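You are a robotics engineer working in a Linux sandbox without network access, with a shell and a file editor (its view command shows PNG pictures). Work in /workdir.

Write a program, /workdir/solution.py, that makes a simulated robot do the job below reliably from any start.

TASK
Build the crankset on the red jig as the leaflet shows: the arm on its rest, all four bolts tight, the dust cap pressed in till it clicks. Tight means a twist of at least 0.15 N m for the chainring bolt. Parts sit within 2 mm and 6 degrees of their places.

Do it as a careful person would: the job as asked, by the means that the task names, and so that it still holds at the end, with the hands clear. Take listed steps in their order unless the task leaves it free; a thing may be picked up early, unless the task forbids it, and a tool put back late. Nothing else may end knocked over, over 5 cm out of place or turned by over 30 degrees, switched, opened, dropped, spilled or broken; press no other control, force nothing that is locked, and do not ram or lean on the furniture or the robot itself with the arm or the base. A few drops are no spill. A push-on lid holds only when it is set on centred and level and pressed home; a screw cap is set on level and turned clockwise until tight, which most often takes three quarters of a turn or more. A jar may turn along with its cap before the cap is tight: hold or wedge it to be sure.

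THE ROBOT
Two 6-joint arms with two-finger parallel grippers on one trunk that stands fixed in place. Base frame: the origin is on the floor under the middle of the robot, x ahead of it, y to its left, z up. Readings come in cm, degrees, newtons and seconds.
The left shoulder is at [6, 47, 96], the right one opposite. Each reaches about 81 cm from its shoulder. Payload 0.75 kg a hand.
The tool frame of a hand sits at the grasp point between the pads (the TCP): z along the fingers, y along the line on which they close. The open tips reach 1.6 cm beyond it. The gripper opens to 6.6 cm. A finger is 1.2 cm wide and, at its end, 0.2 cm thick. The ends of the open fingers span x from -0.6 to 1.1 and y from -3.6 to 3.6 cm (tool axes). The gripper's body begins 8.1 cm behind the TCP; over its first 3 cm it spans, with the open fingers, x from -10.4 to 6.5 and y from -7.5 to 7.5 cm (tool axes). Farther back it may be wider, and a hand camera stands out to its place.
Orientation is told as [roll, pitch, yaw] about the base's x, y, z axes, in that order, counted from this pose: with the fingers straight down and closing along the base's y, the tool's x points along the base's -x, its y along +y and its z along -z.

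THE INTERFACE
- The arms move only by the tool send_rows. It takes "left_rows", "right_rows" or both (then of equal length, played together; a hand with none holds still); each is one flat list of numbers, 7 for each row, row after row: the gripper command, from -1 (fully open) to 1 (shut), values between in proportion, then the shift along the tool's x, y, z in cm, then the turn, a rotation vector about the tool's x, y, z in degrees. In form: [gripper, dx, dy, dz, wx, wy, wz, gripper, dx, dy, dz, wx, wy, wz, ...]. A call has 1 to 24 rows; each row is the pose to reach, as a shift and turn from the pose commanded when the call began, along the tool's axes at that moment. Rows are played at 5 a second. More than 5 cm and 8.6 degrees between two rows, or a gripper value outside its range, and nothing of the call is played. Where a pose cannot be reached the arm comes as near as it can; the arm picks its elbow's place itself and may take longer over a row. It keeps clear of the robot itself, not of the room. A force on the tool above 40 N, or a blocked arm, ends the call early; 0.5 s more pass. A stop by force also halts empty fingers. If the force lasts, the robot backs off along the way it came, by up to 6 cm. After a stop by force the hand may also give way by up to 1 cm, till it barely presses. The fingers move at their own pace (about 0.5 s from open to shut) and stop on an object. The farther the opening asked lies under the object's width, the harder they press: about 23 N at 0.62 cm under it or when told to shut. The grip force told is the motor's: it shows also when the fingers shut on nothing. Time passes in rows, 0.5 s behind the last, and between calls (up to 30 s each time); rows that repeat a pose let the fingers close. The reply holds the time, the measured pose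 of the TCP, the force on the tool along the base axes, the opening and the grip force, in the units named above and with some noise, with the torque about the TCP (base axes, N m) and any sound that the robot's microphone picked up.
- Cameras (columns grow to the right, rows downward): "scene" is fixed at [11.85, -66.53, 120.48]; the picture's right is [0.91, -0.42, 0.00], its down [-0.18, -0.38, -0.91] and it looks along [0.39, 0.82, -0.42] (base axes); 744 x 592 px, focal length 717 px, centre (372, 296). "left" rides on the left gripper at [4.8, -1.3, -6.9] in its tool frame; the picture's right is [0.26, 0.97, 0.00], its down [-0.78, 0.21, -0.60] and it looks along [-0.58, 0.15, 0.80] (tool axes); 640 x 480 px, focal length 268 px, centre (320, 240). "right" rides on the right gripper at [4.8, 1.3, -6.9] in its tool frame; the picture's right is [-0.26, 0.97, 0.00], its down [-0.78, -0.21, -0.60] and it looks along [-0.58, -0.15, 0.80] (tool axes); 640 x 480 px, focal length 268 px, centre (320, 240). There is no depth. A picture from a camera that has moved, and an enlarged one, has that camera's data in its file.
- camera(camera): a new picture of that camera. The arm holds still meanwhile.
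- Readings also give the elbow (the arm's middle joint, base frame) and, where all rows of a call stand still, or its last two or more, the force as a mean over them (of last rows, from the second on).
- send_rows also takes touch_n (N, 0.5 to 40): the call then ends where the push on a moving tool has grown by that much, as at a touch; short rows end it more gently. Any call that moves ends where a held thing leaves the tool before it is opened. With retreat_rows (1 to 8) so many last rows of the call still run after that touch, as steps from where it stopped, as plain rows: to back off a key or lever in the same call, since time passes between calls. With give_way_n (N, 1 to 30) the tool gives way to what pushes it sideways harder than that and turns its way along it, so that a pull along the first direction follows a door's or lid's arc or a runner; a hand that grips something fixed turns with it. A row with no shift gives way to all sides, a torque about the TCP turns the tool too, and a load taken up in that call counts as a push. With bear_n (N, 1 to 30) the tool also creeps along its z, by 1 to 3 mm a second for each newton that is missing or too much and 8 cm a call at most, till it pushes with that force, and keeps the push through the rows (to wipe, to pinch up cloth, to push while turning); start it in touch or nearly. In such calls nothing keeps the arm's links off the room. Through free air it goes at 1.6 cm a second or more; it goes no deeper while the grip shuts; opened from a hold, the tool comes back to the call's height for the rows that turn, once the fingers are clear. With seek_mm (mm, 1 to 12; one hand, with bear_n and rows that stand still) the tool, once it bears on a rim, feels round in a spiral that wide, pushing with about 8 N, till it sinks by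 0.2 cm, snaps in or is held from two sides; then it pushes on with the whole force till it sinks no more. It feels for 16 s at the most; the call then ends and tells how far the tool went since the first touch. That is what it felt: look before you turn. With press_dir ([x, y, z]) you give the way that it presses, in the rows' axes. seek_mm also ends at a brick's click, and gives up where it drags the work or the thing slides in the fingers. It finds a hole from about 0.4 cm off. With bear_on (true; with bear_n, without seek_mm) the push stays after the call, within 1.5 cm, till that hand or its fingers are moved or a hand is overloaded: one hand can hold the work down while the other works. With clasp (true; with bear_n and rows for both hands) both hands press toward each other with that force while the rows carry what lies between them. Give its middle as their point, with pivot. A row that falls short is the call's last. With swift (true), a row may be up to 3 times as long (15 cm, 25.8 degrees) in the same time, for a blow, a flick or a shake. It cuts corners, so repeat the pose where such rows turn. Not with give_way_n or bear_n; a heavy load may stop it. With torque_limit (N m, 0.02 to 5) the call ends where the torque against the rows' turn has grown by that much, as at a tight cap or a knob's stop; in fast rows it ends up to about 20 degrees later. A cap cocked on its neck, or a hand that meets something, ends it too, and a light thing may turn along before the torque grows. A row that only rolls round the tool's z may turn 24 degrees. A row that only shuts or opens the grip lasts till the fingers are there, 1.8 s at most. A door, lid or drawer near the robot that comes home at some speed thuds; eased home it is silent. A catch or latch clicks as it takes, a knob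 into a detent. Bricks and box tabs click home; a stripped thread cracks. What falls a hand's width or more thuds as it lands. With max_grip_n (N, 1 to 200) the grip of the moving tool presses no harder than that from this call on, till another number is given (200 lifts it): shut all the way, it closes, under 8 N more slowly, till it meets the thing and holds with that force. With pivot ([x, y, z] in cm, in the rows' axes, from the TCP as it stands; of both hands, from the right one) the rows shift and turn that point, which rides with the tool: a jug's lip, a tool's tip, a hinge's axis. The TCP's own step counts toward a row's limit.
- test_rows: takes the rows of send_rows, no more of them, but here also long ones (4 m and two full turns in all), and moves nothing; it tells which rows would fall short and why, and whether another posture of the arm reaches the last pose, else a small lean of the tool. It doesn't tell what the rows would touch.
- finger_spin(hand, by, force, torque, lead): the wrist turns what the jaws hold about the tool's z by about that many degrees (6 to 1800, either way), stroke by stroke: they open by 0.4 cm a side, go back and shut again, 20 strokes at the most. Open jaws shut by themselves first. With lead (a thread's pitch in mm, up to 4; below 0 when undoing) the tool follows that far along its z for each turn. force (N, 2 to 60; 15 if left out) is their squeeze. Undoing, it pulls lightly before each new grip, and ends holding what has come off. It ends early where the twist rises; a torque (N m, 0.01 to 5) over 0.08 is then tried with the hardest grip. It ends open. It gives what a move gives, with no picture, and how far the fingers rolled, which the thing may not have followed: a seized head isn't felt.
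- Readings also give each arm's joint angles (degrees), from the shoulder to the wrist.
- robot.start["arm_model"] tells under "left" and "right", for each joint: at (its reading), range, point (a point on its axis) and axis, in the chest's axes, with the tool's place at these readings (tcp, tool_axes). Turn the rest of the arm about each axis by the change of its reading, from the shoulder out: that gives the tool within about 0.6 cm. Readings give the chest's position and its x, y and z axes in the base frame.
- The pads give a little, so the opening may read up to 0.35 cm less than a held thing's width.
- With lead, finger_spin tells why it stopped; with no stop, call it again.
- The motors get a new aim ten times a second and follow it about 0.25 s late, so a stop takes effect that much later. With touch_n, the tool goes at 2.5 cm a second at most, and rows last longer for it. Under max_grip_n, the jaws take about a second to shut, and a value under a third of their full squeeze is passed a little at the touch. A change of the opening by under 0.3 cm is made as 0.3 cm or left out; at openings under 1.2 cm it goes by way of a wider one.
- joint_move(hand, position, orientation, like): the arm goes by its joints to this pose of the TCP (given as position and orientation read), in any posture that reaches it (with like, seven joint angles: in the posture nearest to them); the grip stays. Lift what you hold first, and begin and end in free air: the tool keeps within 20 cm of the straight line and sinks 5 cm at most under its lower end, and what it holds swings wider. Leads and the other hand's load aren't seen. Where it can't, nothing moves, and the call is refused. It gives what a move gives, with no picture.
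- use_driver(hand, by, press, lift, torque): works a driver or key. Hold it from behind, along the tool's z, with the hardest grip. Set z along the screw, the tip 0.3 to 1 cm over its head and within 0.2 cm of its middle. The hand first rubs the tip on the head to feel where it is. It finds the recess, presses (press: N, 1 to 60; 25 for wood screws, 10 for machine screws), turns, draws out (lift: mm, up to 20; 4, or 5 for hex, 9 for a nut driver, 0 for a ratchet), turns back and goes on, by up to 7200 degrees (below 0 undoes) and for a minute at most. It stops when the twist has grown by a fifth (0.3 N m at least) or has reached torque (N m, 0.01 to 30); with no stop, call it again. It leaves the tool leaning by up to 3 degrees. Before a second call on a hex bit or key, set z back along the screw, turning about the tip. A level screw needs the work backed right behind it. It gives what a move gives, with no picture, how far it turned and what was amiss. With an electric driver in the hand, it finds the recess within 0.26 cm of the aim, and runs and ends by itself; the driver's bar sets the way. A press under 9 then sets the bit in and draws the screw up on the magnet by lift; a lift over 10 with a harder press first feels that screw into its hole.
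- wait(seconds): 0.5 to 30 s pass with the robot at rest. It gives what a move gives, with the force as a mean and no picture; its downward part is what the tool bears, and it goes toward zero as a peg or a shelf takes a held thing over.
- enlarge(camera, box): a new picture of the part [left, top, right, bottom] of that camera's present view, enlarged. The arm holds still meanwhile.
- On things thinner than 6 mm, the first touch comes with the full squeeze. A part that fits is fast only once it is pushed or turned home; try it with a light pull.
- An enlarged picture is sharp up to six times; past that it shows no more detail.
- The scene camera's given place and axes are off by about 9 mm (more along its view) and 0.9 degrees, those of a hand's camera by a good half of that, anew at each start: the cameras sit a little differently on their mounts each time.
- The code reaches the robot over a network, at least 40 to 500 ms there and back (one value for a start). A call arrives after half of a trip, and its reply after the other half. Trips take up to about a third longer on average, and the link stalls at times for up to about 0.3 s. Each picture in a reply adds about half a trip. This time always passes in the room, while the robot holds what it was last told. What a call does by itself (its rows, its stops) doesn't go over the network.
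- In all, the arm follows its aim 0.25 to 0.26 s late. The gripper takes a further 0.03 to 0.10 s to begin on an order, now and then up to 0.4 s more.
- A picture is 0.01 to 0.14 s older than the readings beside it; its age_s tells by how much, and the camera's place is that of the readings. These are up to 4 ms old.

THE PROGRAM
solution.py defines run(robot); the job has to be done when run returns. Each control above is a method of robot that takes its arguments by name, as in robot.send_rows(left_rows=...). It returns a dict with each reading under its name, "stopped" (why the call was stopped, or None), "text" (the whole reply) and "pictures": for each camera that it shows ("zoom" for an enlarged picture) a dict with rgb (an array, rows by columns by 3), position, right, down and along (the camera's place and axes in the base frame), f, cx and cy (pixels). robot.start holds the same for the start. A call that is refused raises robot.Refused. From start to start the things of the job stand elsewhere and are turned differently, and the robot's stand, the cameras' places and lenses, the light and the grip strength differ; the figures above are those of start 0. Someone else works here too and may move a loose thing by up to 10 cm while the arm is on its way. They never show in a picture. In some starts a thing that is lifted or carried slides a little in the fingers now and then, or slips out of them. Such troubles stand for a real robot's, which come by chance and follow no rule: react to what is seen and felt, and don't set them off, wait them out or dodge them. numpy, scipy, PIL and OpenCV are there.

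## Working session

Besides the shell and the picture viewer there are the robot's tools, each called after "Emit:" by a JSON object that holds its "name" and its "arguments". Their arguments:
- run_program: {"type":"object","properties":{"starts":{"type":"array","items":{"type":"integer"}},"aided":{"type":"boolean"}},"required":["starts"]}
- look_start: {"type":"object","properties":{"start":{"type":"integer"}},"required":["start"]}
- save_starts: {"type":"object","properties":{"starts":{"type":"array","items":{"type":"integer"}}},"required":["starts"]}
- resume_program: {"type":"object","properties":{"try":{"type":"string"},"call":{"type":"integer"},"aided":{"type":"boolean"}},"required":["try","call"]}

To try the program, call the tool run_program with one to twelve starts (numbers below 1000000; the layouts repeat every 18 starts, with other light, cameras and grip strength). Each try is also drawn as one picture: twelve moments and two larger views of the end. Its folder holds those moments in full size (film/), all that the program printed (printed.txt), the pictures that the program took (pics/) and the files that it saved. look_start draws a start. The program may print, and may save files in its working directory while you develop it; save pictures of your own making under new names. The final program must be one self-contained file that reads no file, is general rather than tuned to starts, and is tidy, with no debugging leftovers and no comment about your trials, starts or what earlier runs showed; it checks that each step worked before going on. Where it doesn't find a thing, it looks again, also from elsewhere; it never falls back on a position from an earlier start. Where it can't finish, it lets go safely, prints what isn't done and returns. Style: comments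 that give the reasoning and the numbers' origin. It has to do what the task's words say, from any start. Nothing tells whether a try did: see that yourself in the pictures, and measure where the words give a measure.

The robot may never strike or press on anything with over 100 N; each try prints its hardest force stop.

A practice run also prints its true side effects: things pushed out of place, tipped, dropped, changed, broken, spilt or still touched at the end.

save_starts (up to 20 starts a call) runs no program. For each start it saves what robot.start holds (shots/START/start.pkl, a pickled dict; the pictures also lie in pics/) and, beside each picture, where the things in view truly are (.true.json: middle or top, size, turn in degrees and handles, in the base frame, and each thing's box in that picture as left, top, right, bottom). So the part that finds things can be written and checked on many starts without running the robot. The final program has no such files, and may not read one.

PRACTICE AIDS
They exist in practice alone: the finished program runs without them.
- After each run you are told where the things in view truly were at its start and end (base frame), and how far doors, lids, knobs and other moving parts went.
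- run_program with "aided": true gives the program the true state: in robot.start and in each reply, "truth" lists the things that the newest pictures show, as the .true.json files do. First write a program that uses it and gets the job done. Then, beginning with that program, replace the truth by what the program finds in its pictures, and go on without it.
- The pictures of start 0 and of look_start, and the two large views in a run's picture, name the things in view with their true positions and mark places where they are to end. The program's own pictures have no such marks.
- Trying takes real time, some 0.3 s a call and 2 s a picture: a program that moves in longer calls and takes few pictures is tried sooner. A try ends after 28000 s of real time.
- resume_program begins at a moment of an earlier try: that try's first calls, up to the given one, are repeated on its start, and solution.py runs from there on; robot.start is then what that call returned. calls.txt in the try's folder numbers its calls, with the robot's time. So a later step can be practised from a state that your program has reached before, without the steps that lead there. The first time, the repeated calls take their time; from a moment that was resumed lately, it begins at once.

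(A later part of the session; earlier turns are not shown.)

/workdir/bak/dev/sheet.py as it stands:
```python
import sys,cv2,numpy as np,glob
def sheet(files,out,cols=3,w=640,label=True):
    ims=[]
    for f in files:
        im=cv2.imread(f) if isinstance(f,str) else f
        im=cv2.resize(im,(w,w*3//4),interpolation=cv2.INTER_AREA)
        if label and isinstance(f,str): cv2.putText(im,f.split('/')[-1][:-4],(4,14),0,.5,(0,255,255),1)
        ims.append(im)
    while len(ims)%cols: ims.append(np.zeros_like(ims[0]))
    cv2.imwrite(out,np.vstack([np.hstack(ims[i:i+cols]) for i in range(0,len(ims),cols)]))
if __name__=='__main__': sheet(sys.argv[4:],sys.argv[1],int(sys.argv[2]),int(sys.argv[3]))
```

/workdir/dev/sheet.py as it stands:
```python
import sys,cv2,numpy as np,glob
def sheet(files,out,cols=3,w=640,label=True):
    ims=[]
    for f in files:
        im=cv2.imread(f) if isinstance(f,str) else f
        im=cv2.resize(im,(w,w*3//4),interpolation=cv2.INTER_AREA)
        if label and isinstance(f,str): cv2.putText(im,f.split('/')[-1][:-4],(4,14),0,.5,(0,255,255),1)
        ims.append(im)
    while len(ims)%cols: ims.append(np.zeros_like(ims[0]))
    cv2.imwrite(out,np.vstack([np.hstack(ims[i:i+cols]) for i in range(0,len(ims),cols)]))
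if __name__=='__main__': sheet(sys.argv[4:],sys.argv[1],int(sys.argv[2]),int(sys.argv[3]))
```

Emit:
{"name": "run_program", "arguments": {"starts": [80,56,58,66]}}

```text
start 80: the program ran to its end; ended at 937 s after 580 calls; force stops 0; side effects: crk jig was pushed out of place; crk spacer1 is still touched; picture: runs/039_start80/film.png
truly, at the start (base frame, cm): small chainring middle [64.2, 31.2, 77.0], turned -87.0 degrees; large chainring middle [63.2, 49.6, 77.0], turned -87.0 degrees; crank middle [62.1, -22.8, 77.8], turned -90.0 degrees; sleeve nut middle [53.4, -6.7, 74.8], turned 41.0 degrees; chainring spacer middle [53.9, -24.5, 76.9], turned -90.0 degrees; sleeve nut middle [44.7, -25.7, 74.8], turned 95.0 degrees; chainring spacer middle [53.9, -28.5, 76.9], turned -90.0 degrees; sleeve nut middle [59.6, -43.6, 74.8], turned -26.0 degrees; chainring spacer middle [53.9, -32.5, 76.9], turned -90.0 degrees; sleeve nut middle [69.6, -23.7, 74.8], turned 44.0 degrees; chainring spacer middle [53.9, -36.5, 76.9], turned -90.0 degrees; dust cap middle [48.1, 0.1, 74.6], turned 60.0 degrees; chainring bolt middle [49.7, -12.5, 76.9], turned -90.0 degrees; chainring bolt middle [49.7, -16.5, 76.9], turned -90.0 degrees; chainring bolt middle [53.9, -12.5, 76.9], turned -90.0 degrees; chainring bolt middle [53.9, -16.5, 76.9], turned -90.0 degrees
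truly, at the end (base frame, cm): small chainring middle [52.4, 14.9, 78.4], turned -172.0 degrees; large chainring middle [63.2, 49.6, 77.0], turned -87.0 degrees; crank middle [51.3, 64.4, 75.2], turned 4.0 degrees; sleeve nut middle [56.5, 11.7, 78.8], turned 38.0 degrees; chainring spacer middle [56.5, 11.7, 78.8], turned -45.0 degrees; sleeve nut middle [55.5, 19.0, 78.8], turned 98.0 degrees; chainring spacer middle [29.8, 46.8, 96.2], turned -8.0 degrees; sleeve nut middle [48.2, 18.0, 78.8], turned -22.0 degrees; chainring spacer middle [53.8, -36.6, 76.9], turned -90.0 degrees; dust cap middle [48.5, 27.3, 74.6], turned 120.0 degrees; chainring bolt middle [49.5, -12.6, 76.9], turned -90.0 degrees; chainring bolt middle [49.5, -16.6, 76.9], turned -90.0 degrees; chainring bolt middle [53.7, -12.6, 76.9], turned -90.0 degrees; chainring bolt middle [53.7, -16.6, 76.9], turned -90.0 degrees; t-handle hex key middle [62.9, -40.1, 81.6], turned -90.0 degrees; chainring board middle [63.7, 41.1, 75.4], turned -87.0 degrees
Trying again: the spacer is not in the fingers.
Trying again: the spacer is not where it was.
GIVE UP at spacer 2 the spacer is nowhere to be seen

start 56: the program ran to its end; ended at 1314 s after 682 calls; force stops 0; side effects: none; picture: runs/039_start56/film.png
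truly, at the start (base frame, cm): small chainring middle [52.4, 44.4, 77.0], turned -85.0 degrees; large chainring middle [50.8, 62.7, 77.0], turned -85.0 degrees; crank middle [57.5, -7.3, 77.8], turned -92.0 degrees; sleeve nut middle [55.0, -29.5, 74.6], turned -21.0 degrees; chainring spacer middle [49.2, -8.7, 76.9], turned -92.0 degrees; sleeve nut middle [42.1, -29.3, 74.8], turned -89.0 degrees; chainring spacer middle [49.1, -12.7, 76.9], turned -92.0 degrees; sleeve nut middle [39.4, 11.9, 74.8], turned -114.0 degrees; chainring spacer middle [49.0, -16.7, 76.9], turned -92.0 degrees; sleeve nut middle [38.6, -9.4, 74.8], turned 44.0 degrees; chainring spacer middle [48.9, -20.7, 76.9], turned -92.0 degrees; dust cap middle [44.1, 11.3, 74.6], turned -58.0 degrees; chainring bolt middle [45.4, 3.4, 76.9], turned -92.0 degrees; chainring bolt middle [45.3, -0.6, 76.9], turned -92.0 degrees; chainring bolt middle [49.6, 3.2, 76.9], turned -92.0 degrees; chainring bolt middle [49.5, -0.8, 76.9], turned -92.0 degrees
truly, at the end (base frame, cm): small chainring middle [58.1, 26.4, 78.4], turned -90.0 degrees; large chainring middle [58.1, 26.4, 79.1], turned -90.0 degrees; crank middle [58.0, 19.6, 80.6], turned -90.0 degrees; dust cap middle [58.1, 26.3, 82.0], turned -39.0 degrees; chainring bolt middle [61.7, 22.7, 79.6], turned -75.0 degrees; chainring bolt middle [61.7, 30.1, 79.6], turned -112.0 degrees; chainring bolt middle [54.4, 22.7, 79.6], turned -129.0 degrees; chainring bolt middle [54.4, 30.1, 79.6], turned -138.0 degrees; chainring board middle [51.5, 54.2, 75.4], turned -85.0 degrees; t-handle hex key middle [57.8, -24.6, 81.6], turned -92.0 degrees; blue plug middle [65.5, -37.1, 74.6], turned 0.0 degrees
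Trying again: the spacer is not where it was.
Trying again: the spacer is not in the fingers.
Trying again: the right arm stopped: stopped in row 9 (right hand): the held thing left the tool; the commanded pose is now the measured one.
Bolt 1 is tight: the wrist reads 0.30 N m.
Bolt 2 is tight: the wrist reads 0.33 N m.
Bolt 3 is tight: the wrist reads 0.31 N m.
Bolt 4 is tight: the wrist reads 0.38 N m.
DONE

start 58: the program ran to its end; ended at 847 s after 460 calls; force stops 0; side effects: none; picture: runs/039_start58/film.png
truly, at the start (base frame, cm): small chainring middle [50.6, 31.4, 77.0], turned -94.0 degrees; large chainring middle [51.9, 49.7, 77.0], turned -94.0 degrees; crank middle [50.9, -22.5, 77.8], turned -89.0 degrees; sleeve nut middle [46.1, -45.0, 74.8], turned 173.0 degrees; chainring spacer middle [42.7, -24.4, 76.9], turned -89.0 degrees; sleeve nut middle [41.6, -40.4, 76.5], turned -133.0 degrees; chainring spacer middle [42.8, -28.4, 76.9], turned -89.0 degrees; sleeve nut middle [37.0, -38.8, 76.5], turned 94.0 degrees; chainring spacer middle [42.9, -32.4, 76.9], turned -89.0 degrees; sleeve nut middle [37.5, -46.2, 74.8], turned -148.0 degrees; chainring spacer middle [43.0, -36.4, 76.9], turned -89.0 degrees; dust cap middle [34.5, -8.5, 74.6], turned -121.0 degrees; chainring bolt middle [38.3, -12.5, 76.9], turned -89.0 degrees; chainring bolt middle [38.4, -16.5, 76.9], turned -89.0 degrees; chainring bolt middle [42.5, -12.4, 76.9], turned -89.0 degrees; chainring bolt middle [42.6, -16.4, 76.9], turned -89.0 degrees
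truly, at the end (base frame, cm): small chainring middle [50.2, 13.6, 78.4], turned -93.0 degrees; large chainring middle [50.2, 13.6, 79.1], turned -93.0 degrees; crank middle [49.9, 6.9, 80.6], turned -93.0 degrees; sleeve nut middle [46.7, 17.5, 78.8], turned -153.0 degrees; sleeve nut middle [54.1, 17.1, 78.8], turned -153.0 degrees; sleeve nut middle [53.7, 9.8, 78.8], turned 147.0 degrees; chainring spacer middle [46.3, 10.2, 78.8], turned -28.0 degrees; sleeve nut middle [46.3, 10.2, 78.8], turned -93.0 degrees; dust cap middle [34.5, -8.5, 74.6], turned -121.0 degrees; chainring bolt middle [54.3, 8.7, 80.0], turned 104.0 degrees; chainring bolt middle [38.4, -16.5, 76.9], turned -89.0 degrees; chainring bolt middle [42.5, -12.4, 76.9], turned -89.0 degrees; chainring bolt middle [42.6, -16.4, 76.9], turned -89.0 degrees; t-handle hex key middle [52.2, -39.7, 81.6], turned -89.0 degrees; chainring board middle [51.3, 41.2, 75.4], turned -94.0 degrees; crank board middle [46.4, -26.3, 77.1], turned -89.0 degrees
Trying again: the bolt has not stayed in its place.
Trying again: zero-size array to reduction operation minimum which has no identity.
Trying again: zero-size array to reduction operation minimum which has no identity.
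GIVE UP at bolt 1 the lying bolt cannot be stood up

start 66: the program ran to its end; ended at 1862 s after 909 calls; force stops 0; side effects: none; picture: runs/039_start66/film.png
truly, at the start (base frame, cm): small chainring middle [42.9, 27.6, 77.0], turned -92.0 degrees; large chainring middle [43.5, 46.0, 77.0], turned -92.0 degrees; crank middle [47.1, -27.8, 77.8], turned -90.0 degrees; sleeve nut middle [30.2, -34.1, 74.8], turned 118.0 degrees; chainring spacer middle [38.9, -29.5, 76.9], turned -90.0 degrees; sleeve nut middle [28.2, -28.4, 74.8], turned -151.0 degrees; chainring spacer middle [38.9, -33.5, 76.9], turned -90.0 degrees; sleeve nut middle [44.8, -50.2, 74.6], turned -175.0 degrees; chainring spacer middle [38.9, -37.5, 76.9], turned -90.0 degrees; sleeve nut middle [29.5, -48.9, 74.8], turned 77.0 degrees; chainring spacer middle [38.9, -41.5, 76.9], turned -90.0 degrees; dust cap middle [29.1, -40.9, 74.6], turned 117.0 degrees; chainring bolt middle [34.7, -17.5, 76.9], turned -90.0 degrees; chainring bolt middle [34.7, -21.5, 76.9], turned -90.0 degrees; chainring bolt middle [38.9, -17.5, 76.9], turned -90.0 degrees; chainring bolt middle [38.9, -21.5, 76.9], turned -90.0 degrees
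truly, at the end (base frame, cm): small chainring middle [45.4, 9.0, 78.4], turned -92.0 degrees; large chainring middle [45.4, 9.0, 79.1], turned -92.0 degrees; crank middle [45.1, 2.3, 80.6], turned -92.0 degrees; dust cap middle [45.4, 9.0, 82.0], turned -171.0 degrees; chainring bolt middle [48.9, 5.3, 79.6], turned -60.0 degrees; chainring bolt middle [41.6, 5.5, 79.6], turned -37.0 degrees; chainring bolt middle [49.2, 12.6, 79.6], turned -58.0 degrees; chainring bolt middle [41.8, 12.9, 79.6], turned -74.0 degrees; t-handle hex key middle [47.9, -45.0, 81.6], turned -90.0 degrees; chainring board middle [43.3, 37.5, 75.4], turned -92.0 degrees; crank board middle [42.5, -31.5, 77.1], turned -90.0 degrees; blue plug middle [55.5, -57.1, 74.6], turned 0.0 degrees; blue lead middle [57.6, -47.6, 74.3]; blue plug middle [59.5, -57.1, 74.6], turned 0.0 degrees; green plug middle [63.3, -57.1, 74.6], turned 0.0 degrees; green lead middle [65.3, -47.5, 74.3]
Trying again: the hex key does not go into a bolt.
Trying again: a bolt's head is not to be seen.
Trying again: a bolt's head is not to be seen.
Trying again: a bolt's head is not to be seen.
SKIP tightening bolt 1 a bolt's head is not to be seen
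Trying again: the hex key has not found the spider.
Trying again: a bolt's head is not to be seen.
Trying again: a bolt's head is not to be seen.
Trying again: a bolt's head is not to be seen.
SKIP tightening bolt 2 a bolt's head is not to be seen
Trying again: a bolt's head is not to be seen.
Trying again: a bolt's head is not to be seen.
Trying again: a bolt's head is not to be seen.
Trying again: a bolt's head is not to be seen.
SKIP tightening bolt 3 a bolt's head is not to be seen
Trying again: a bolt's head is not to be seen.
Trying again: a bolt's head is not to be seen.
Trying again: a bolt's head is not to be seen.
Trying again: a bolt's head is not to be seen.
SKIP tightening bolt 4 a bolt's head is not to be seen
DONE
```

```bash
cd /workdir; grep -n "== " runs/039_start80/dbg.txt | tail -3; awk '/== 10 /,0' runs/039_start80/dbg.txt | grep -v " tap " | cut -c1-170 | head -90
```

```text
169:[239 452 10m] == 8 small chainring
181:[253 478 10m] == 9 spacer 1
200:[279 530 11m] == 10 spacer 2
[279 530 11m] == 10 spacer 2
[279 530 11m]   way 5.22 right (array([45., -1., 74.]), np.float64(0.0))
[280 536 11m]   plan right 0.536 lean 15
[282 540 11m]   sight spacer 0.979 [ 0.26 -0.2   0.22  0.04  0.01 -0.  ]
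[282 540 11m]   plan right 0.544 lean 15
[287 548 11m]   gripped [-0.04  0.06 -0.03  0.36] width 1.43 24.6
[290 554 11m]   load 0.947 [ 0.06  0.01  0.01  0.21 -0.07 -0.  ]
[291 557 11m]   down -0.005 0.232 [6.9, 9.1, -2.6]
[294 565 11m]   plan left 1.014 lean 20
[296 569 12m]   sight spacer 0.927 [ 0.05  0.12  0.09  0.01 -0.01  0.  ]
[296 569 12m]   plan left 1.023 lean 20
[298 573 12m]   gripped [-0.02  0.05 -0.   -0.22] width 0.0 17.1
[298 573 12m] MISHAP the spacer is not in the fingers 
[303 579 12m]   way 1.023 left False
[303 579 12m]   plan left 1.023 lean 20
[305 580 12m]   sight spacer 0.117 [-1.11 -0.77 -0.01  0.    0.01 -0.  ]
[305 580 12m] MISHAP the spacer is not where it was 
[314 596 12m]   speck spacer True 0.104 96 [50.35  2.58 75.16]
[315 596 12m]   speck spacer True 0.125 96 [48.82  7.38 75.13]
[316 596 12m]   speck spacer True 0.125 96 [49.99  5.31 75.15]
[317 596 12m]   speck spacer True 0.156 96 [41.29 -8.4  74.  ]
[318 596 12m]   speck spacer True 0.24 96 [ 47.81 -11.09  75.73]
[319 596 12m]   speck spacer True 0.167 96 [50.21 -3.92 75.11]
[323 609 12m]   speck spacer True 0.115 96 [48.79  5.74 75.13]
[324 609 12m]   speck spacer True 0.125 96 [50.3   2.71 75.16]
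[325 609 12m]   speck spacer True 0.094 96 [49.    4.39 75.15]
[326 609 12m]   speck spacer True 0.083 96 [49.45  1.42 75.16]
[327 609 12m]   speck spacer True 0.125 96 [41.51  2.18 73.97]
[328 609 13m]   speck spacer True 0.172 87 [ 45.44 -10.15  74.08]
[329 609 13m]   speck spacer True 0.115 96 [49.91 -3.91 75.15]
[333 623 13m]   speck spacer True 0.115 96 [50.03  4.73 75.16]
[334 623 13m]   speck spacer True 0.115 96 [49.94  6.97 75.16]
[335 623 13m]   speck spacer True 0.104 96 [50.45  2.73 75.13]
[336 623 13m]   speck spacer True 0.188 96 [50.21 -3.87 75.05]
[340 635 13m]   speck spacer True 0.073 96 [50.16  4.34 75.14]
[341 635 13m]   speck spacer True 0.094 96 [49.28  2.78 75.09]
[342 635 13m]   speck spacer True 0.135 96 [49.64  0.31 75.15]
[343 635 13m]   speck spacer True 0.125 96 [50.22 -3.65 75.2 ]
[344 635 13m]   speck spacer True 0.188 96 [ 48.47 -10.5   75.16]
[348 648 13m]   speck spacer True 0.146 96 [50.38  2.81 75.12]
[349 648 13m]   speck spacer True 0.115 96 [48.72  7.1  75.18]
[350 648 13m]   speck spacer True 0.094 96 [41.22 -9.74 73.98]
[351 648 13m]   speck spacer True 0.073 96 [49.63  0.36 75.16]
[352 648 13m]   speck spacer True 0.219 96 [49.98 -3.88 73.99]
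[353 648 13m]   speck spacer True 0.146 96 [50.02  5.32 75.13]
[354 648 14m]   speck spacer True 0.198 96 [ 48.77 -11.11  73.99]
[358 662 14m]   speck spacer True 0.104 96 [48.52  7.16 75.18]
[359 662 14m]   speck spacer True 0.125 96 [50.37  1.06 75.16]
[360 662 14m]   speck spacer True 0.135 96 [50.42  2.31 75.08]
[361 662 14m]   speck spacer True 0.135 96 [40.94  4.59 74.  ]
[362 662 14m]   speck spacer True 0.202 84 [39.38 -2.61 74.  ]
[363 662 14m]   speck spacer True 0.094 96 [49.81 -3.85 75.21]
[367 675 14m]   speck spacer True 0.104 96 [50.37  2.62 75.19]
[368 675 14m]   speck spacer True 0.125 96 [49.93  5.12 75.13]
[369 675 14m]   speck spacer True 0.135 96 [48.9   7.56 75.09]
[370 675 14m]   speck spacer True 0.198 96 [49.92 -4.17 75.16]
[371 675 14m]   speck spacer True 0.125 96 [38.67 -6.93 73.97]
[372 675 14m]   speck spacer True 0.21 62 [38.68 -8.74 74.01]
[373 675 14m]   speck spacer True 0.117 94 [35.2  -7.54 74.01]
[377 689 14m]   speck spacer True 0.094 96 [49.8   6.13 75.14]
[378 689 14m]   speck spacer True 0.083 96 [50.36  2.6  75.29]
[379 689 14m]   speck spacer True 0.167 84 [51.95 -7.31 74.  ]
[380 689 14m]   speck spacer True 0.094 96 [50.62  1.05 75.17]
[381 689 14m]   speck spacer True 0.083 96 [40.81 -1.82 73.99]
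[385 701 15m]   speck spacer True 0.115 96 [48.93  4.86 75.16]
[386 701 15m]   speck spacer True 0.125 96 [49.35  1.75 75.16]
[387 701 15m]   speck spacer True 0.135 96 [40.91 -1.49 73.98]
[388 701 15m]   speck spacer True 0.104 96 [49.54  0.25 75.16]
[389 701 15m]   speck spacer True 0.167 96 [49.66 -3.84 75.67]
[390 701 15m]   speck spacer True 0.271 96 [ 48.5  -11.19  73.91]
[394 715 15m]   speck spacer True 0.115 96 [48.45  6.55 75.1 ]
[395 715 15m]   speck spacer True 0.146 96 [48.92  4.47 75.14]
[396 715 15m]   speck spacer True 0.135 96 [50.4   2.3  75.13]
[397 715 15m]   speck spacer True 0.146 96 [34.98  3.42 73.98]
[398 715 15m]   speck spacer True 0.115 96 [49.53  0.31 75.19]
[399 715 15m]   speck spacer True 0.229 96 [48.5  -9.58 75.79]
[400 715 15m]   speck spacer True 0.155 84 [ 38.03 -11.55  74.01]
[404 729 15m]   speck spacer True 0.167 96 [ 41.9  -15.4   73.99]
[405 729 16m]   speck spacer True 0.125 96 [ 48.72 -11.47  75.67]
[406 729 16m]   speck spacer True 0.135 96 [61.9  -1.8  74.01]
[407 729 16m]   speck spacer True 0.094 96 [ 68.86 -10.91  74.01]
[410 735 16m]   speck spacer True 0.179 67 [ 41.46 -27.87  74.  ]
[411 735 16m]   speck spacer True 0.125 96 [ 48.51 -41.75  75.67]
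[414 740 16m]   speck spacer True 0.135 96 [50.06  4.74 75.18]
[415 740 16m]   speck spacer True 0.125 96 [50.    6.95 75.2 ]
[416 740 16m]   speck spacer True 0.115 96 [50.34  2.57 75.16]
[417 740 16m]   speck spacer True 0.188 96 [ 48.8  -11.23  75.13]
[418 740 16m]   speck spacer True 0.198 96 [50.18 -3.95 75.16]
[419 740 16m]   speck spacer True 0.177 96 [60.94 -2.51 75.18]
[420 740 16m]   speck spacer True 0.125 96 [ 69.08 -11.62  74.02]
```

```bash
cd /workdir; awk '/== 15 /,0' runs/039_start58/dbg.txt | cut -c1-200 | head -90
```

```text
[347 608 13m] == 15 bolt 1
[347 608 13m]   way 4.158 right (array([37., -3., 74.]), np.float64(0.0))
[348 615 13m]   plan right 0.018 lean 0
[350 618 13m]   sight bolt 0.721 [ 0.08 -0.05  0.11 -0.02 -0.01 -0.  ]
[350 618 13m]   plan right 0.018 lean 0
[352 621 13m]   gripped [0.14 0.11 0.12 0.01] width 1.22 25.2
[355 626 13m]   load 0.866 [ 0.03  0.01 -0.04  0.02 -0.06 -0.  ]
[356 628 13m]   down 0.223 0.418 [1.5, 2.0, -2.5]
[357 630 13m]   down 0.011 0.418 [4.5, 6.6, -2.3]
[360 637 13m]   plan left 1.64 lean 20
[362 641 13m]   sight bolt 0.755 [-0.23  0.2   0.02 -0.01  0.01 -0.  ]
[362 641 13m]   plan left 1.64 lean 20
[364 645 14m]      tap [ 0.67 -0.36  1.61] -0.005
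[365 646 14m]      tap [-0.82  0.07 -0.64] -0.172
[366 647 14m]   gripped [-0.04  0.07 -0.06 -0.17] width 1.07 25.6
[369 653 14m]   load 0.75 [-0.05  0.02  0.21  0.84 -2.48 -0.  ]
[369 653 14m]   mark 0.413 [-0.04  0.13  0.05 -0.01 -0.    0.  ] tilt 2.223
[371 655 14m]      tap [-2.92  0.47 -3.64] 0.065
[372 657 14m]      tap [-1.31 -0.26  0.34] 0.24
[372 657 14m]   ledge -0.331
[373 659 14m]      tap [0.9  0.61 0.43] -0.172
[374 660 14m]      tap [1.64 0.13 3.03] -0.006
[377 664 14m]   sight bolt 0.231 [-0.13 -0.52 -0.11  0.03  0.02 -0.  ]
[377 664 14m] MISHAP the bolt has not stayed in its place 
[384 671 14m]   jig 0.642 [ 0.05  0.05  5.1  -0.    0.04 -0.07]
[387 673 14m]   speck bolt False 0.228 78 [44.96  2.92 75.17]
[388 673 14m]   speck bolt True 0.12 108 [45.1   1.66 75.11]
[392 685 15m]   speck bolt True 0.146 96 [44.94  5.3  75.1 ]
[398 704 15m] MISHAP zero-size array to reduction operation minimum which has no identity   found = next(self.small_parts(view, [kind], pillar(*last[:2], radius, 0, 0)), None)
  File "solution.py", line 1649, in small_parts
    pixels = pixels[within(zone, view.on_level(pixels, TABLE + 1))][:7]
                    ~~~~~~^^^^^^^^^^^^^^^^^^^^^^^^^^^^^^^^^^^^^^^^
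  File "solution.py", line 1059, in within
    return clearance([(*block[:6], -1, 1)], np.zeros((1, 4)), at) < 0
           ~~~~~~~~~^^^^^^^^^^^^^^^^^^^^^^^^^^^^^^^^^^^^^^^^^^^^^
  File "solution.py", line 1076, in clearance
    low, high = p.reshape(-1, 3).min(0), p.reshape(-1, 3).max(0)
                ~~~~~~~~~~~~~~~~~~~~^^^
    return umr_minimum(a, axis, None, out, keepdims, initial, where)
ValueError: zero-size array to reduction operation minimum which has no identity

[407 718 15m]   speck bolt False 0.161 74 [45.01  2.99 75.21]
[408 718 15m]   speck bolt True 0.111 108 [45.09  1.67 75.09]
[412 730 15m]   speck bolt False 0.121 81 [44.69  5.43 75.11]
[418 750 16m] MISHAP zero-size array to reduction operation minimum which has no identity   found = next(self.small_parts(view, [kind], pillar(*last[:2], radius, 0, 0)), None)
  File "solution.py", line 1649, in small_parts
    pixels = pixels[within(zone, view.on_level(pixels, TABLE + 1))][:7]
                    ~~~~~~^^^^^^^^^^^^^^^^^^^^^^^^^^^^^^^^^^^^^^^^
  File "solution.py", line 1059, in within
    return clearance([(*block[:6], -1, 1)], np.zeros((1, 4)), at) < 0
           ~~~~~~~~~^^^^^^^^^^^^^^^^^^^^^^^^^^^^^^^^^^^^^^^^^^^^^
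  File "solution.py", line 1076, in clearance
    low, high = p.reshape(-1, 3).min(0), p.reshape(-1, 3).max(0)
                ~~~~~~~~~~~~~~~~~~~~^^^
    return umr_minimum(a, axis, None, out, keepdims, initial, where)
ValueError: zero-size array to reduction operation minimum which has no identity

[427 763 16m]   speck bolt True 0.148 108 [45.11  2.94 75.2 ]
[428 763 16m]   speck bolt False 0.134 74 [44.93  1.65 75.15]
[432 776 17m]   speck bolt True 0.146 103 [44.92  5.31 75.12]
[445 812 17m]   speck bolt False 0.258 76 [44.97  5.14 75.23]
[446 812 17m]   speck bolt False 0.211 74 [44.84  4.23 75.14]
[447 812 17m]   speck bolt False 0.161 87 [45.18  2.34 75.17]
[448 812 18m]   speck bolt False 0.245 83 [45.13  1.19 75.11]
[452 827 18m]   speck bolt False 1.016 53 [44.82  5.01 75.11]
[452 827 18m]   stand up [np.float64(inf), np.float64(inf), np.float64(inf), np.float64(inf)] [36.96 15.07 74.87]
[452 827 18m] MISHAP the lying bolt cannot be stood up 
[452 827 18m] GIVE UP the lying bolt cannot be stood up
[459 843 18m]   jig 0.649 [-0.02 -0.03  5.12  0.    0.05  0.03]
[460 847 18m] END
```

```bash
cd /workdir; awk '/== 24 /,0' runs/039_start66/dbg.txt | grep -v " tap " | cut -c1-170 | head -100; for s in 80 56 58 66; do tail -1 runs/039_start$s/dbg.txt | cut -c1-60; done
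```

```text
[606 1306 49m] == 24 handing the hex key over
[606 1306 49m]   key reach 60.08 36.871
[609 1315 49m]   key 0.806 [ 0.34 -0.07 -0.31 -0.21  1.3  -0.12]
[611 1317 49m]   key 0.784 [ 0.06 -0.01  0.01  0.1   0.14 -0.48]
[613 1321 49m]   passed [-0.25  0.01 -0.21 -0.24 -0.01  0.1 ] 1.7
[616 1326 49m] == 25 tightening bolt 1
[619 1334 50m]   load 0.536 [ 0.05  0.01  0.08 -0.93  0.09 -0.84]
[619 1334 50m]   load 0.577 [ 0.05  0.01  0.1  -0.96  0.1  -0.83]
[620 1334 50m]   crown 0.676 68
[620 1334 50m]   head 0.748 0.612 [ 0.1  -0.02  0.01] phase 28.563
[620 1334 50m]   tip 0.935 [-0.   -0.   -0.    0.24  0.11  0.  ]
[624 1342 50m]   felt 0.02 tilt 0.8
[626 1345 50m]   crown 0.574 68
[626 1345 50m]   head 0.658 0.47 [ 0.01 -0.    0.01] phase 28.703
[626 1345 50m]   tip 0.733 [-0.   -0.    0.   -0.6  -0.05 -0.  ]
[635 1360 51m]   crown 0.618 68
[635 1360 51m]   head 0.684 0.525 [ 0.01 -0.    0.01] phase 29.376
[635 1360 51m]   tip 0.745 [ 0.    0.   -0.   -0.96  3.11  0.  ]
[644 1374 52m]   crown 0.618 68
[644 1374 52m]   head 0.551 0.535 [-0.02 -0.04  0.01] phase 30.6
[644 1374 52m]   tip 0.755 [ 0.    0.   -0.   -0.22  3.63  0.  ]
[653 1389 52m]   crown 0.559 68
[653 1389 52m]   head 0.656 0.61 [0.01 0.02 0.  ] phase 28.639
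[653 1389 52m]   tip 0.902 [ 0.    0.   -0.    0.69  3.01 -0.  ]
[662 1404 53m]   crown 0.714 42
[662 1404 53m]   head 0.725 0.457 [-0. -0.  0.] phase 28.668
[662 1404 53m]   tip 1.0 [ 0.   -0.    0.   -0.03  1.61  0.  ]
[671 1419 54m]   crown 0.618 68
[671 1419 54m]   head 0.623 0.58 [-0.    0.02  0.  ] phase 27.96
[671 1419 54m]   tip 1.0 [-0.   -0.    0.    0.03  0.71 -0.  ]
[680 1433 55m]   crown 0.583 60
[680 1433 55m]   head 0.638 0.557 [-0.01 -0.    0.  ] phase 28.435
[680 1433 55m]   tip 0.97 [-0.    0.   -0.   -0.18  0.42 -0.  ]
[687 1446 56m] MISHAP the hex key does not go into a bolt 
[690 1448 56m]   jig 0.362 [-0.36  0.95  4.84 -0.19 -0.54  4.26]
[692 1463 57m]   load 0.693 [ 0.21 -0.    0.05 -0.24 -3.21  0.51]
[693 1463 57m]   crown 0.1 40
[693 1463 57m] MISHAP a bolt's head is not to be seen 
[696 1466 58m]   jig 0.377 [-1.54  0.34  5.13 -1.21  2.11 66.63]
[698 1482 58m]   load 0.741 [ 0.09 -0.01  0.13  0.15  0.5   0.06]
[699 1482 58m]   crown 0.17 47
[699 1482 58m] MISHAP a bolt's head is not to be seen 
[702 1484 58m]   jig 0.225 [  3.2    3.08   5.29  -0.81  -0.08 151.77]
[704 1497 58m]   load 0.702 [-0.   -0.   -0.02  0.12 -0.45  0.21]
[705 1497 58m]   crown 0.071 56
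[705 1497 58m] MISHAP a bolt's head is not to be seen 
[708 1500 59m]   jig 0.363 [ -0.55   2.13   5.67  -2.36   1.84 105.3 ]
[711 1519 59m]   load 0.527 [-0.01  0.02 -0.17 -0.33 -2.32 -0.2 ]
[711 1519 59m]   load 0.573 [ 0.04  0.02 -0.29 -0.67 -2.03 -0.85]
[712 1519 59m]   crown 0.132 68
[712 1519 59m] MISHAP a bolt's head is not to be seen 
[712 1519 59m] SKIP a bolt's head is not to be seen
[712 1519 59m] == 26 tightening bolt 2
[715 1522 59m]   jig 0.355 [-4.14  1.22  5.23  2.05 -2.03 91.24]
[718 1532 59m]   load 0.607 [-0.07 -0.03 -0.19 -0.21  1.12  0.53]
[718 1532 59m]   load 0.663 [ 0.   -0.06 -0.31 -0.16  1.73  0.61]
[719 1532 60m]   crown 0.75 36
[719 1532 60m]   head 0.732 0.52 [0.29 0.01 0.  ] phase 29.412
[719 1532 60m]   tip 0.477 [-0.   -0.    0.    0.41  0.34 -0.  ]
[723 1541 60m]   felt -2.356 tilt 2.575
[723 1541 60m] MISHAP the hex key has not found the spider 
[726 1542 60m]   jig 0.465 [-0.13  0.07  5.25 -0.21  0.15 92.31]
[728 1554 61m]   load 0.493 [ 0.01 -0.04  0.12 -0.05  5.    0.43]
[728 1554 61m]   load 0.567 [ 0.07 -0.03  0.15  0.1   6.73 -0.02]
[729 1554 61m]   crown 0.691 68
[729 1554 61m]   head 0.614 0.484 [ 0.08 -0.31  0.  ] phase 31.853
[729 1554 61m]   tip 0.5 [ 0.    0.   -0.   -0.13  0.13  0.  ]
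[733 1564 61m]   felt -0.358 tilt 1.452
[735 1566 61m]   crown 0.878 41
[735 1566 61m]   head 0.79 0.543 [-0.21 -0.21 -0.  ] phase 31.137
[735 1566 61m]   tip 0.5 [ 0.    0.01 -0.   -0.6   0.4   0.  ]
[738 1571 62m]    twist 0.026 w 1.7 yaw -155.544 lag -0.027 [-0.11 -0.11 -0.05] []
[739 1572 62m]    twist 0.171 w 1.7 yaw -162.351 lag 0.818 [-0.17 -0.21 -0.08] []
[740 1574 62m]    twist 0.157 w 1.7 yaw -169.725 lag 0.038 [-0.29 -0.22 -0.09] []
[741 1575 62m]    twist 0.247 w 1.7 yaw -176.359 lag 1.085 [-0.25 -0.21 -0.05] []
[742 1576 62m]    twist 0.072 w 1.7 yaw 176.224 lag 0.675 [-0.24 -0.12 -0.07] []
[743 1578 62m]    twist 0.151 w 1.7 yaw 169.097 lag 1.043 [-0.16 -0.08 -0.04] []
[744 1579 62m]    twist 0.15 w 1.7 yaw 162.496 lag 1.334 [-0.19  0.16 -0.35] []
[745 1581 62m]    twist -0.095 w 1.7 yaw 155.452 lag 1.508 [-0.25  0.15 -0.37] []
[747 1585 62m]    out 0.625 0.074 []
[747 1585 62m]   twisted 0.028 49.373
[749 1589 63m]   load 0.565 [ 0.07  0.02  0.03  0.39  0.44 -0.55]
[749 1589 63m]   load 0.708 [-0.14  0.14  1.   -0.07 11.17 -2.69]
[750 1589 63m]   crown 0.897 29
[750 1589 63m] MISHAP a bolt's head is not to be seen 
[753 1592 63m]   jig 0.304 [ -4.3    0.5    5.31   2.49  -0.31 178.45]
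[756 1612 63m]   load 0.597 [ 0.29 -0.    0.04 -0.67 -3.9   0.05]
[756 1612 63m]   load 0.565 [ 0.5   0.03 -0.33  1.36 -2.13  0.3 ]
[757 1612 63m]   crown 0.0 0
[757 1612 63m] MISHAP a bolt's head is not to be seen 
[760 1615 64m]   jig 0.366 [-0.63  0.65  5.19  0.05 -0.06 -0.17]
[762 1618 64m]   load 0.523 [ 0.12  0.06 -0.18  2.16  1.47  0.67]
[762 1618 64m]   load 0.474 [ 0.38 -0.06 -0.52  1.43  2.68  0.54]
[763 1618 64m]   crown 0.0 0
[763 1618 64m] MISHAP a bolt's head is not to be seen 
[766 1621 64m]   jig 0.42 [  -3.61   -0.34    5.08    2.4     0.53 -177.72]
[769 1638 64m]   load 0.536 [-0.21  0.   -0.08  0.86  0.58  0.31]
[769 1638 64m]   load 0.651 [-0.01 -0.05 -0.18  0.39 -3.49  1.04]
[770 1638 64m]   crown 0.0 0
[770 1638 64m] MISHAP a bolt's head is not to be seen 
[580 937 23m] END
[682 1314 57m] END
[460 847 18m] END
[909 1862 71m] END
```

```bash
cd /workdir; awk '/== 25 /,/MISHAP/' runs/039_start66/dbg.txt | grep " tap \|felt\|aim" | cut -c1-90 | head -50; ls runs/039_start66 | grep -v "^ck" | awk -F_ '{print}' | grep -n "6[12][0-9]\|6[3-9][0-9]" | head -30; ls runs/039_start58 | grep "3[67][0-9]"; ls runs/039_start80 | grep "29[0-9]\|30[0-9]"; cat src/h_survey.py | sed -n 95,218p
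```

```text
[623 1340 50m]      tap [-2.46 -0.07  0.12] 0.017
[624 1342 50m]      tap [0.57 0.16 0.08] 0.341
[624 1342 50m]   felt 0.02 tilt 0.8
[628 1349 50m]      tap [ 0.89 -1.75  1.73] 0.188
[629 1350 50m]      tap [-0.28 -0.3   1.61] -0.454
[630 1352 51m]      tap [-1.19  0.16  1.55] 0.139
[631 1354 51m]      tap [-2.01  0.66  1.66] -0.25
[632 1356 51m]      tap [-0.54  2.18  1.71] -0.007
[633 1358 51m]      tap [-0.13  2.16  1.81] 0.242
[637 1363 51m]      tap [-2.76 -2.94  1.65] 0.115
[638 1365 51m]      tap [-0.41  2.21  1.74] -0.432
[639 1367 51m]      tap [-0.28  1.36  1.43] -0.115
[640 1368 51m]      tap [1.83 0.82 1.58] 0.023
[641 1370 51m]      tap [0.06 3.08 1.91] 0.277
[642 1372 52m]      tap [0.63 1.54 1.78] 0.053
[646 1378 52m]      tap [-0.8   3.65  1.59] -0.043
[647 1379 52m]      tap [-1.8   1.26  1.5 ] 0.176
[648 1381 52m]      tap [-2.37 -1.51 -1.31] 0.199
[649 1383 52m]      tap [ 2.74 -1.52  1.67] 0.058
[650 1384 52m]      tap [-0.13 -1.45  1.53] 0.21
[651 1386 52m]      tap [-0.66 -1.07  1.55] -0.054
[655 1392 53m]      tap [-4.9   0.12 -6.36] 0.395
[656 1394 53m]      tap [2.14 0.54 1.73] -0.458
[657 1396 53m]      tap [1.87 0.98 1.56] 0.133
[658 1398 53m]      tap [ 1.95 -1.4   1.41] -0.09
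[659 1399 53m]      tap [ 1.64 -0.66  1.42] 0.153
[660 1401 53m]      tap [ 0.57 -1.2   1.7 ] -0.267
[664 1407 53m]      tap [-4.6  -0.43 -6.43] 0.46
[665 1409 54m]      tap [ 1.33 -0.11 -6.3 ] 0.039
[666 1411 54m]      tap [3.12 1.21 1.55] -0.217
[667 1412 54m]      tap [1.07 2.45 1.43] -0.139
[668 1414 54m]      tap [0.98 2.1  1.46] -0.224
[669 1416 54m]      tap [0.48 1.24 1.65] -0.008
[673 1422 54m]      tap [-3.81 -1.24 -6.32] 0.75
[674 1424 55m]      tap [-2.32 -0.43 -6.28] -0.313
[675 1426 55m]      tap [-0.08  0.68 -6.43] -0.061
[676 1428 55m]      tap [2.5  1.47 1.72] -0.426
[677 1429 55m]      tap [3.73 1.42 1.51] -0.271
[678 1431 55m]      tap [-0.4   2.34  1.47] 0.304
[682 1437 55m]      tap [-3.08 -1.91 -6.34] 0.608
[683 1438 55m]      tap [-1.75  0.06 -6.19] -0.108
[684 1440 56m]      tap [1.99 1.21 1.49] -0.279
[685 1442 56m]      tap [0.84 2.29 1.68] -0.3
[686 1444 56m]      tap [1.53 1.75 1.57] -0.007
[687 1446 56m]      tap [0.27 1.73 1.89] -0.053
128:v0611_key.jpg
129:v0619_load.jpg
130:v0620_aim.jpg
131:v0626_aim.jpg
132:v0635_aim.jpg
133:v0644_aim.jpg
134:v0653_aim.jpg
135:v0662_aim.jpg
136:v0671_aim.jpg
137:v0680_aim.jpg
138:v0690_jig.jpg
139:v0692_load.jpg
140:v0696_jig.jpg
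141:v0698_load.jpg
v0362_sight.jpg
v0369_load.jpg
v0369_mark.jpg
v0377_sight.jpg
v0290_load.jpg
v0296_sight.jpg
v0305_sight.jpg
        return np.vstack([self.slabs, ROBOT_BLOCKS, self.things(without)])

    def ground(self, point):
        return max(slab[7] for slab in self.slabs if within(slab, point)[0] or slab[7] == TABLE)

    def park(self, arm):
        """Fold an arm away before its own shoulder, out of the other's reach."""
        home = reach_to(np.array([29.0, 1.06 * arm.shoulder[1], TABLE + 22]), 0, 0)
        if arm.bend < 0:
            arm.go(raised(arm.tool, 5), LEVEL_HAND)
            arm.bend = 1
            arm.anchor(home)
        if norm(arm.tool[:3, 3] - home[:3, 3]) > 3:
            arm.travel(self.room(), home)

    def use(self, arm):
        self.park(self.right if arm is self.left else self.left)

    def look_from(self, arm, point, distance, swing=0.0):
        """The camera sees a wide band across the point that the fingers aim at, 14 cm deep."""
        self.use(arm)
        arm.opening = 6.6
        arm.travel(self.room(), arm.viewpoint(self.room(), point, distance, swing))
        return arm.look()

    def learn_arm(self, arm, colour, shape, corners, top, blocks, sights):
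        """Calibrate an arm on a slab; gives the slab's pose."""
        view = arm.view_from(self.robot.start["pictures"][arm.side])
        arm.lens = view.f, view.centre
        fingers = seat_camera(view)
        balance_colours(view)
        for station in (None, (38, 0.3), (38, 0.7), (38, 0.0), (48, 0.4)):
            arm.set_offsets(np.zeros(6))
            if station:
                view = self.look_from(arm, (station[0], station[1] * arm.shoulder[1], TABLE), 28)
            pose, fits = slab_guess(view, colour, corners, top), []
            if pose is None:
                continue
            for sight, loose in zip((None,) + sights, [(4, 2.5), (1.5, 1)] + [(0.5, 0.4)] * 3):
                if sight:
                    room = np.vstack([self.room(), placed(pose, blocks)])
                    arm.travel(room, arm.viewpoint(room, apply(pose, sight[0]), *sight[1:]))
                    view = arm.look()
                fits.append(find_slab(view, colour, shape, corners, top, pose, *loose))
                if fits[-1].share < 0.15:
                    break
                pose, misses = calibrate(arm, fingers, fits, pose)
            else:
                dbg(arm.side, arm.offsets, pose[:3, 3], round(yaw_of(pose), 1), np.array(misses), np.array([f.share for f in fits]))  # DEV
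                if np.median(misses) < 1.0:  # pixels
                    arm.set_level(TABLE - pose[2, 3])
                    return flat(*pose[:2, 3], TABLE, yaw_of(pose))
        raise Mishap(f"the {arm.side} hand's camera finds no board to go by")

    def sight(self, arm, part, radius):
        """Fit a part that is within `radius` of where it is thought to be."""
        kind, guess = part.kind, part.pose
        if kind.small:
            view = arm.zoom(ball(apply(guess, kind.middle), kind.size + radius))
            found = match(view, kind, guess, radius)
        else:
            view = arm.look()
            found = find(view, kind.shape, guess, (radius / 2, radius / 2, 0.15, 0.5, 1.5, 3 * radius),
                         count=900)
        show("sight", view, (kind.shape, found.pose))  # DEV
        dbg("  sight", kind.name, found.share, to_steps(inv(guess) @ found.pose))  # DEV
        return found

    def map_table(self, view):
        green = sample(is_green(view) & (1 - finger_cover(view)), view.pixels(TABLE_GRID),
                       cv2.BORDER_CONSTANT)
        self.bare |= green & (norm(TABLE_GRID - view.camera[:3, 3], axis=-1) < 50)

    def small_parts(self, view, kinds, zone):
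        """Enlarge the specks in a zone, any at its middle first; yields new parts of these kinds."""
        pixels = specks(view, self.things())
        pixels = pixels[within(zone, view.on_level(pixels, TABLE + 1))][:7]
        for pixel in sorted(pixels, key=lambda p: norm(view.on_level(p, TABLE + 1)[:2] - zone[:2]) > 3):
            # The speck may lie on any slab that its ray meets.
            places = [(*view.on_level(pixel, z + 0.6)[:2], z) for z in np.unique(self.slabs[:, 7])]
            places = [p for p in places if abs(self.ground(p) - p[2]) < 0.01] or places
            if clearance(self.things(), np.array([(0, 0, 0.6, 0)]), shift(*places[0])) < 0.3:
                continue
            zoom = view.arm.zoom(np.vstack([ball(p + 0.6 * UP, 2.3) for p in places]))
            found, form = max(((match(zoom, form, shift(*p), 1.0), form) for p in places
                               for kind in kinds for form in kind.forms), key=lambda x: x[0].share)
            show("speck", zoom, (form.shape, found.pose))  # DEV
            dbg("  speck", form.name, form is form.upright, found.share, found.seen, found.pose[:3, 3])  # DEV
            if found.share > GOOD_SHARE and found.seen > 40 and on_a_top(zoom, found.pose[:3, 3]):
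                x, y, z = found.pose[:3, 3]
                level = min(places, key=lambda p: abs(p[2] - z))[2]
                yield Part(form, flat(x, y, level, yaw_of(found.pose)))

    def large_part(self, view, kind, guess, radius):
        """A ring or the crank near a guess: on its stand, or else on a board or the table."""
        for z in (guess[2, 3], TABLE + BOARD_TOP, TABLE):
            found = match(view, kind, raised(guess, z - guess[2, 3]), radius)
            show("large", view, (kind.shape, found.pose))  # DEV
            dbg("  large", kind.name, found.share, found.seen, found.pose[:3, 3], yaw_of(found.pose))  # DEV
            if found.share > GOOD_SHARE and found.seen > 100:
                return Part(kind, found.pose)
        return None

    def search(self, part, radius=13.0):
        """Look for a part from ever other sides, about where it last was."""
        kind, last = part.kind.upright, apply(part.pose, part.kind.middle) * (1, 1, 0) + TABLE * UP
        arms = sorted(self.arms, key=lambda arm: norm(last - arm.base))
        for back, swing in ((2, 0), (-7, 0), (11, 0), (2, 45), (2, -45)):
            for arm in [arm for arm in arms if norm(last - arm.base) < 80]:
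                try:
                    view = self.look_from(arm, last - polar(back, arm.bearing(last) + swing), 18, swing)
                except Unreachable:
                    continue
                self.map_table(view)
                if kind.small:
                    found = next(self.small_parts(view, [kind], pillar(*last[:2], radius, 0, 0)), None)
                else:
                    found = self.large_part(view, kind, part.pose, radius)
                if found:
                    part.kind, part.pose, part.lost = found.kind, found.pose, False
                    return
        raise Unreachable(f"the {kind.name} is nowhere to be seen")
```

```bash
cd /workdir; rm -f /tmp/a.png; python3 dev/sheet.py /tmp/a.png 3 520 runs/039_start80/v0290_load.jpg runs/039_start80/v0296_sight.jpg runs/039_start80/v0305_sight.jpg runs/039_start58/v0362_sight.jpg runs/039_start58/v0369_mark.jpg runs/039_start58/v0377_sight.jpg runs/039_start66/v0626_aim.jpg runs/039_start66/v0690_jig.jpg runs/039_start66/v0696_jig.jpg
```

```text
(no output)
```

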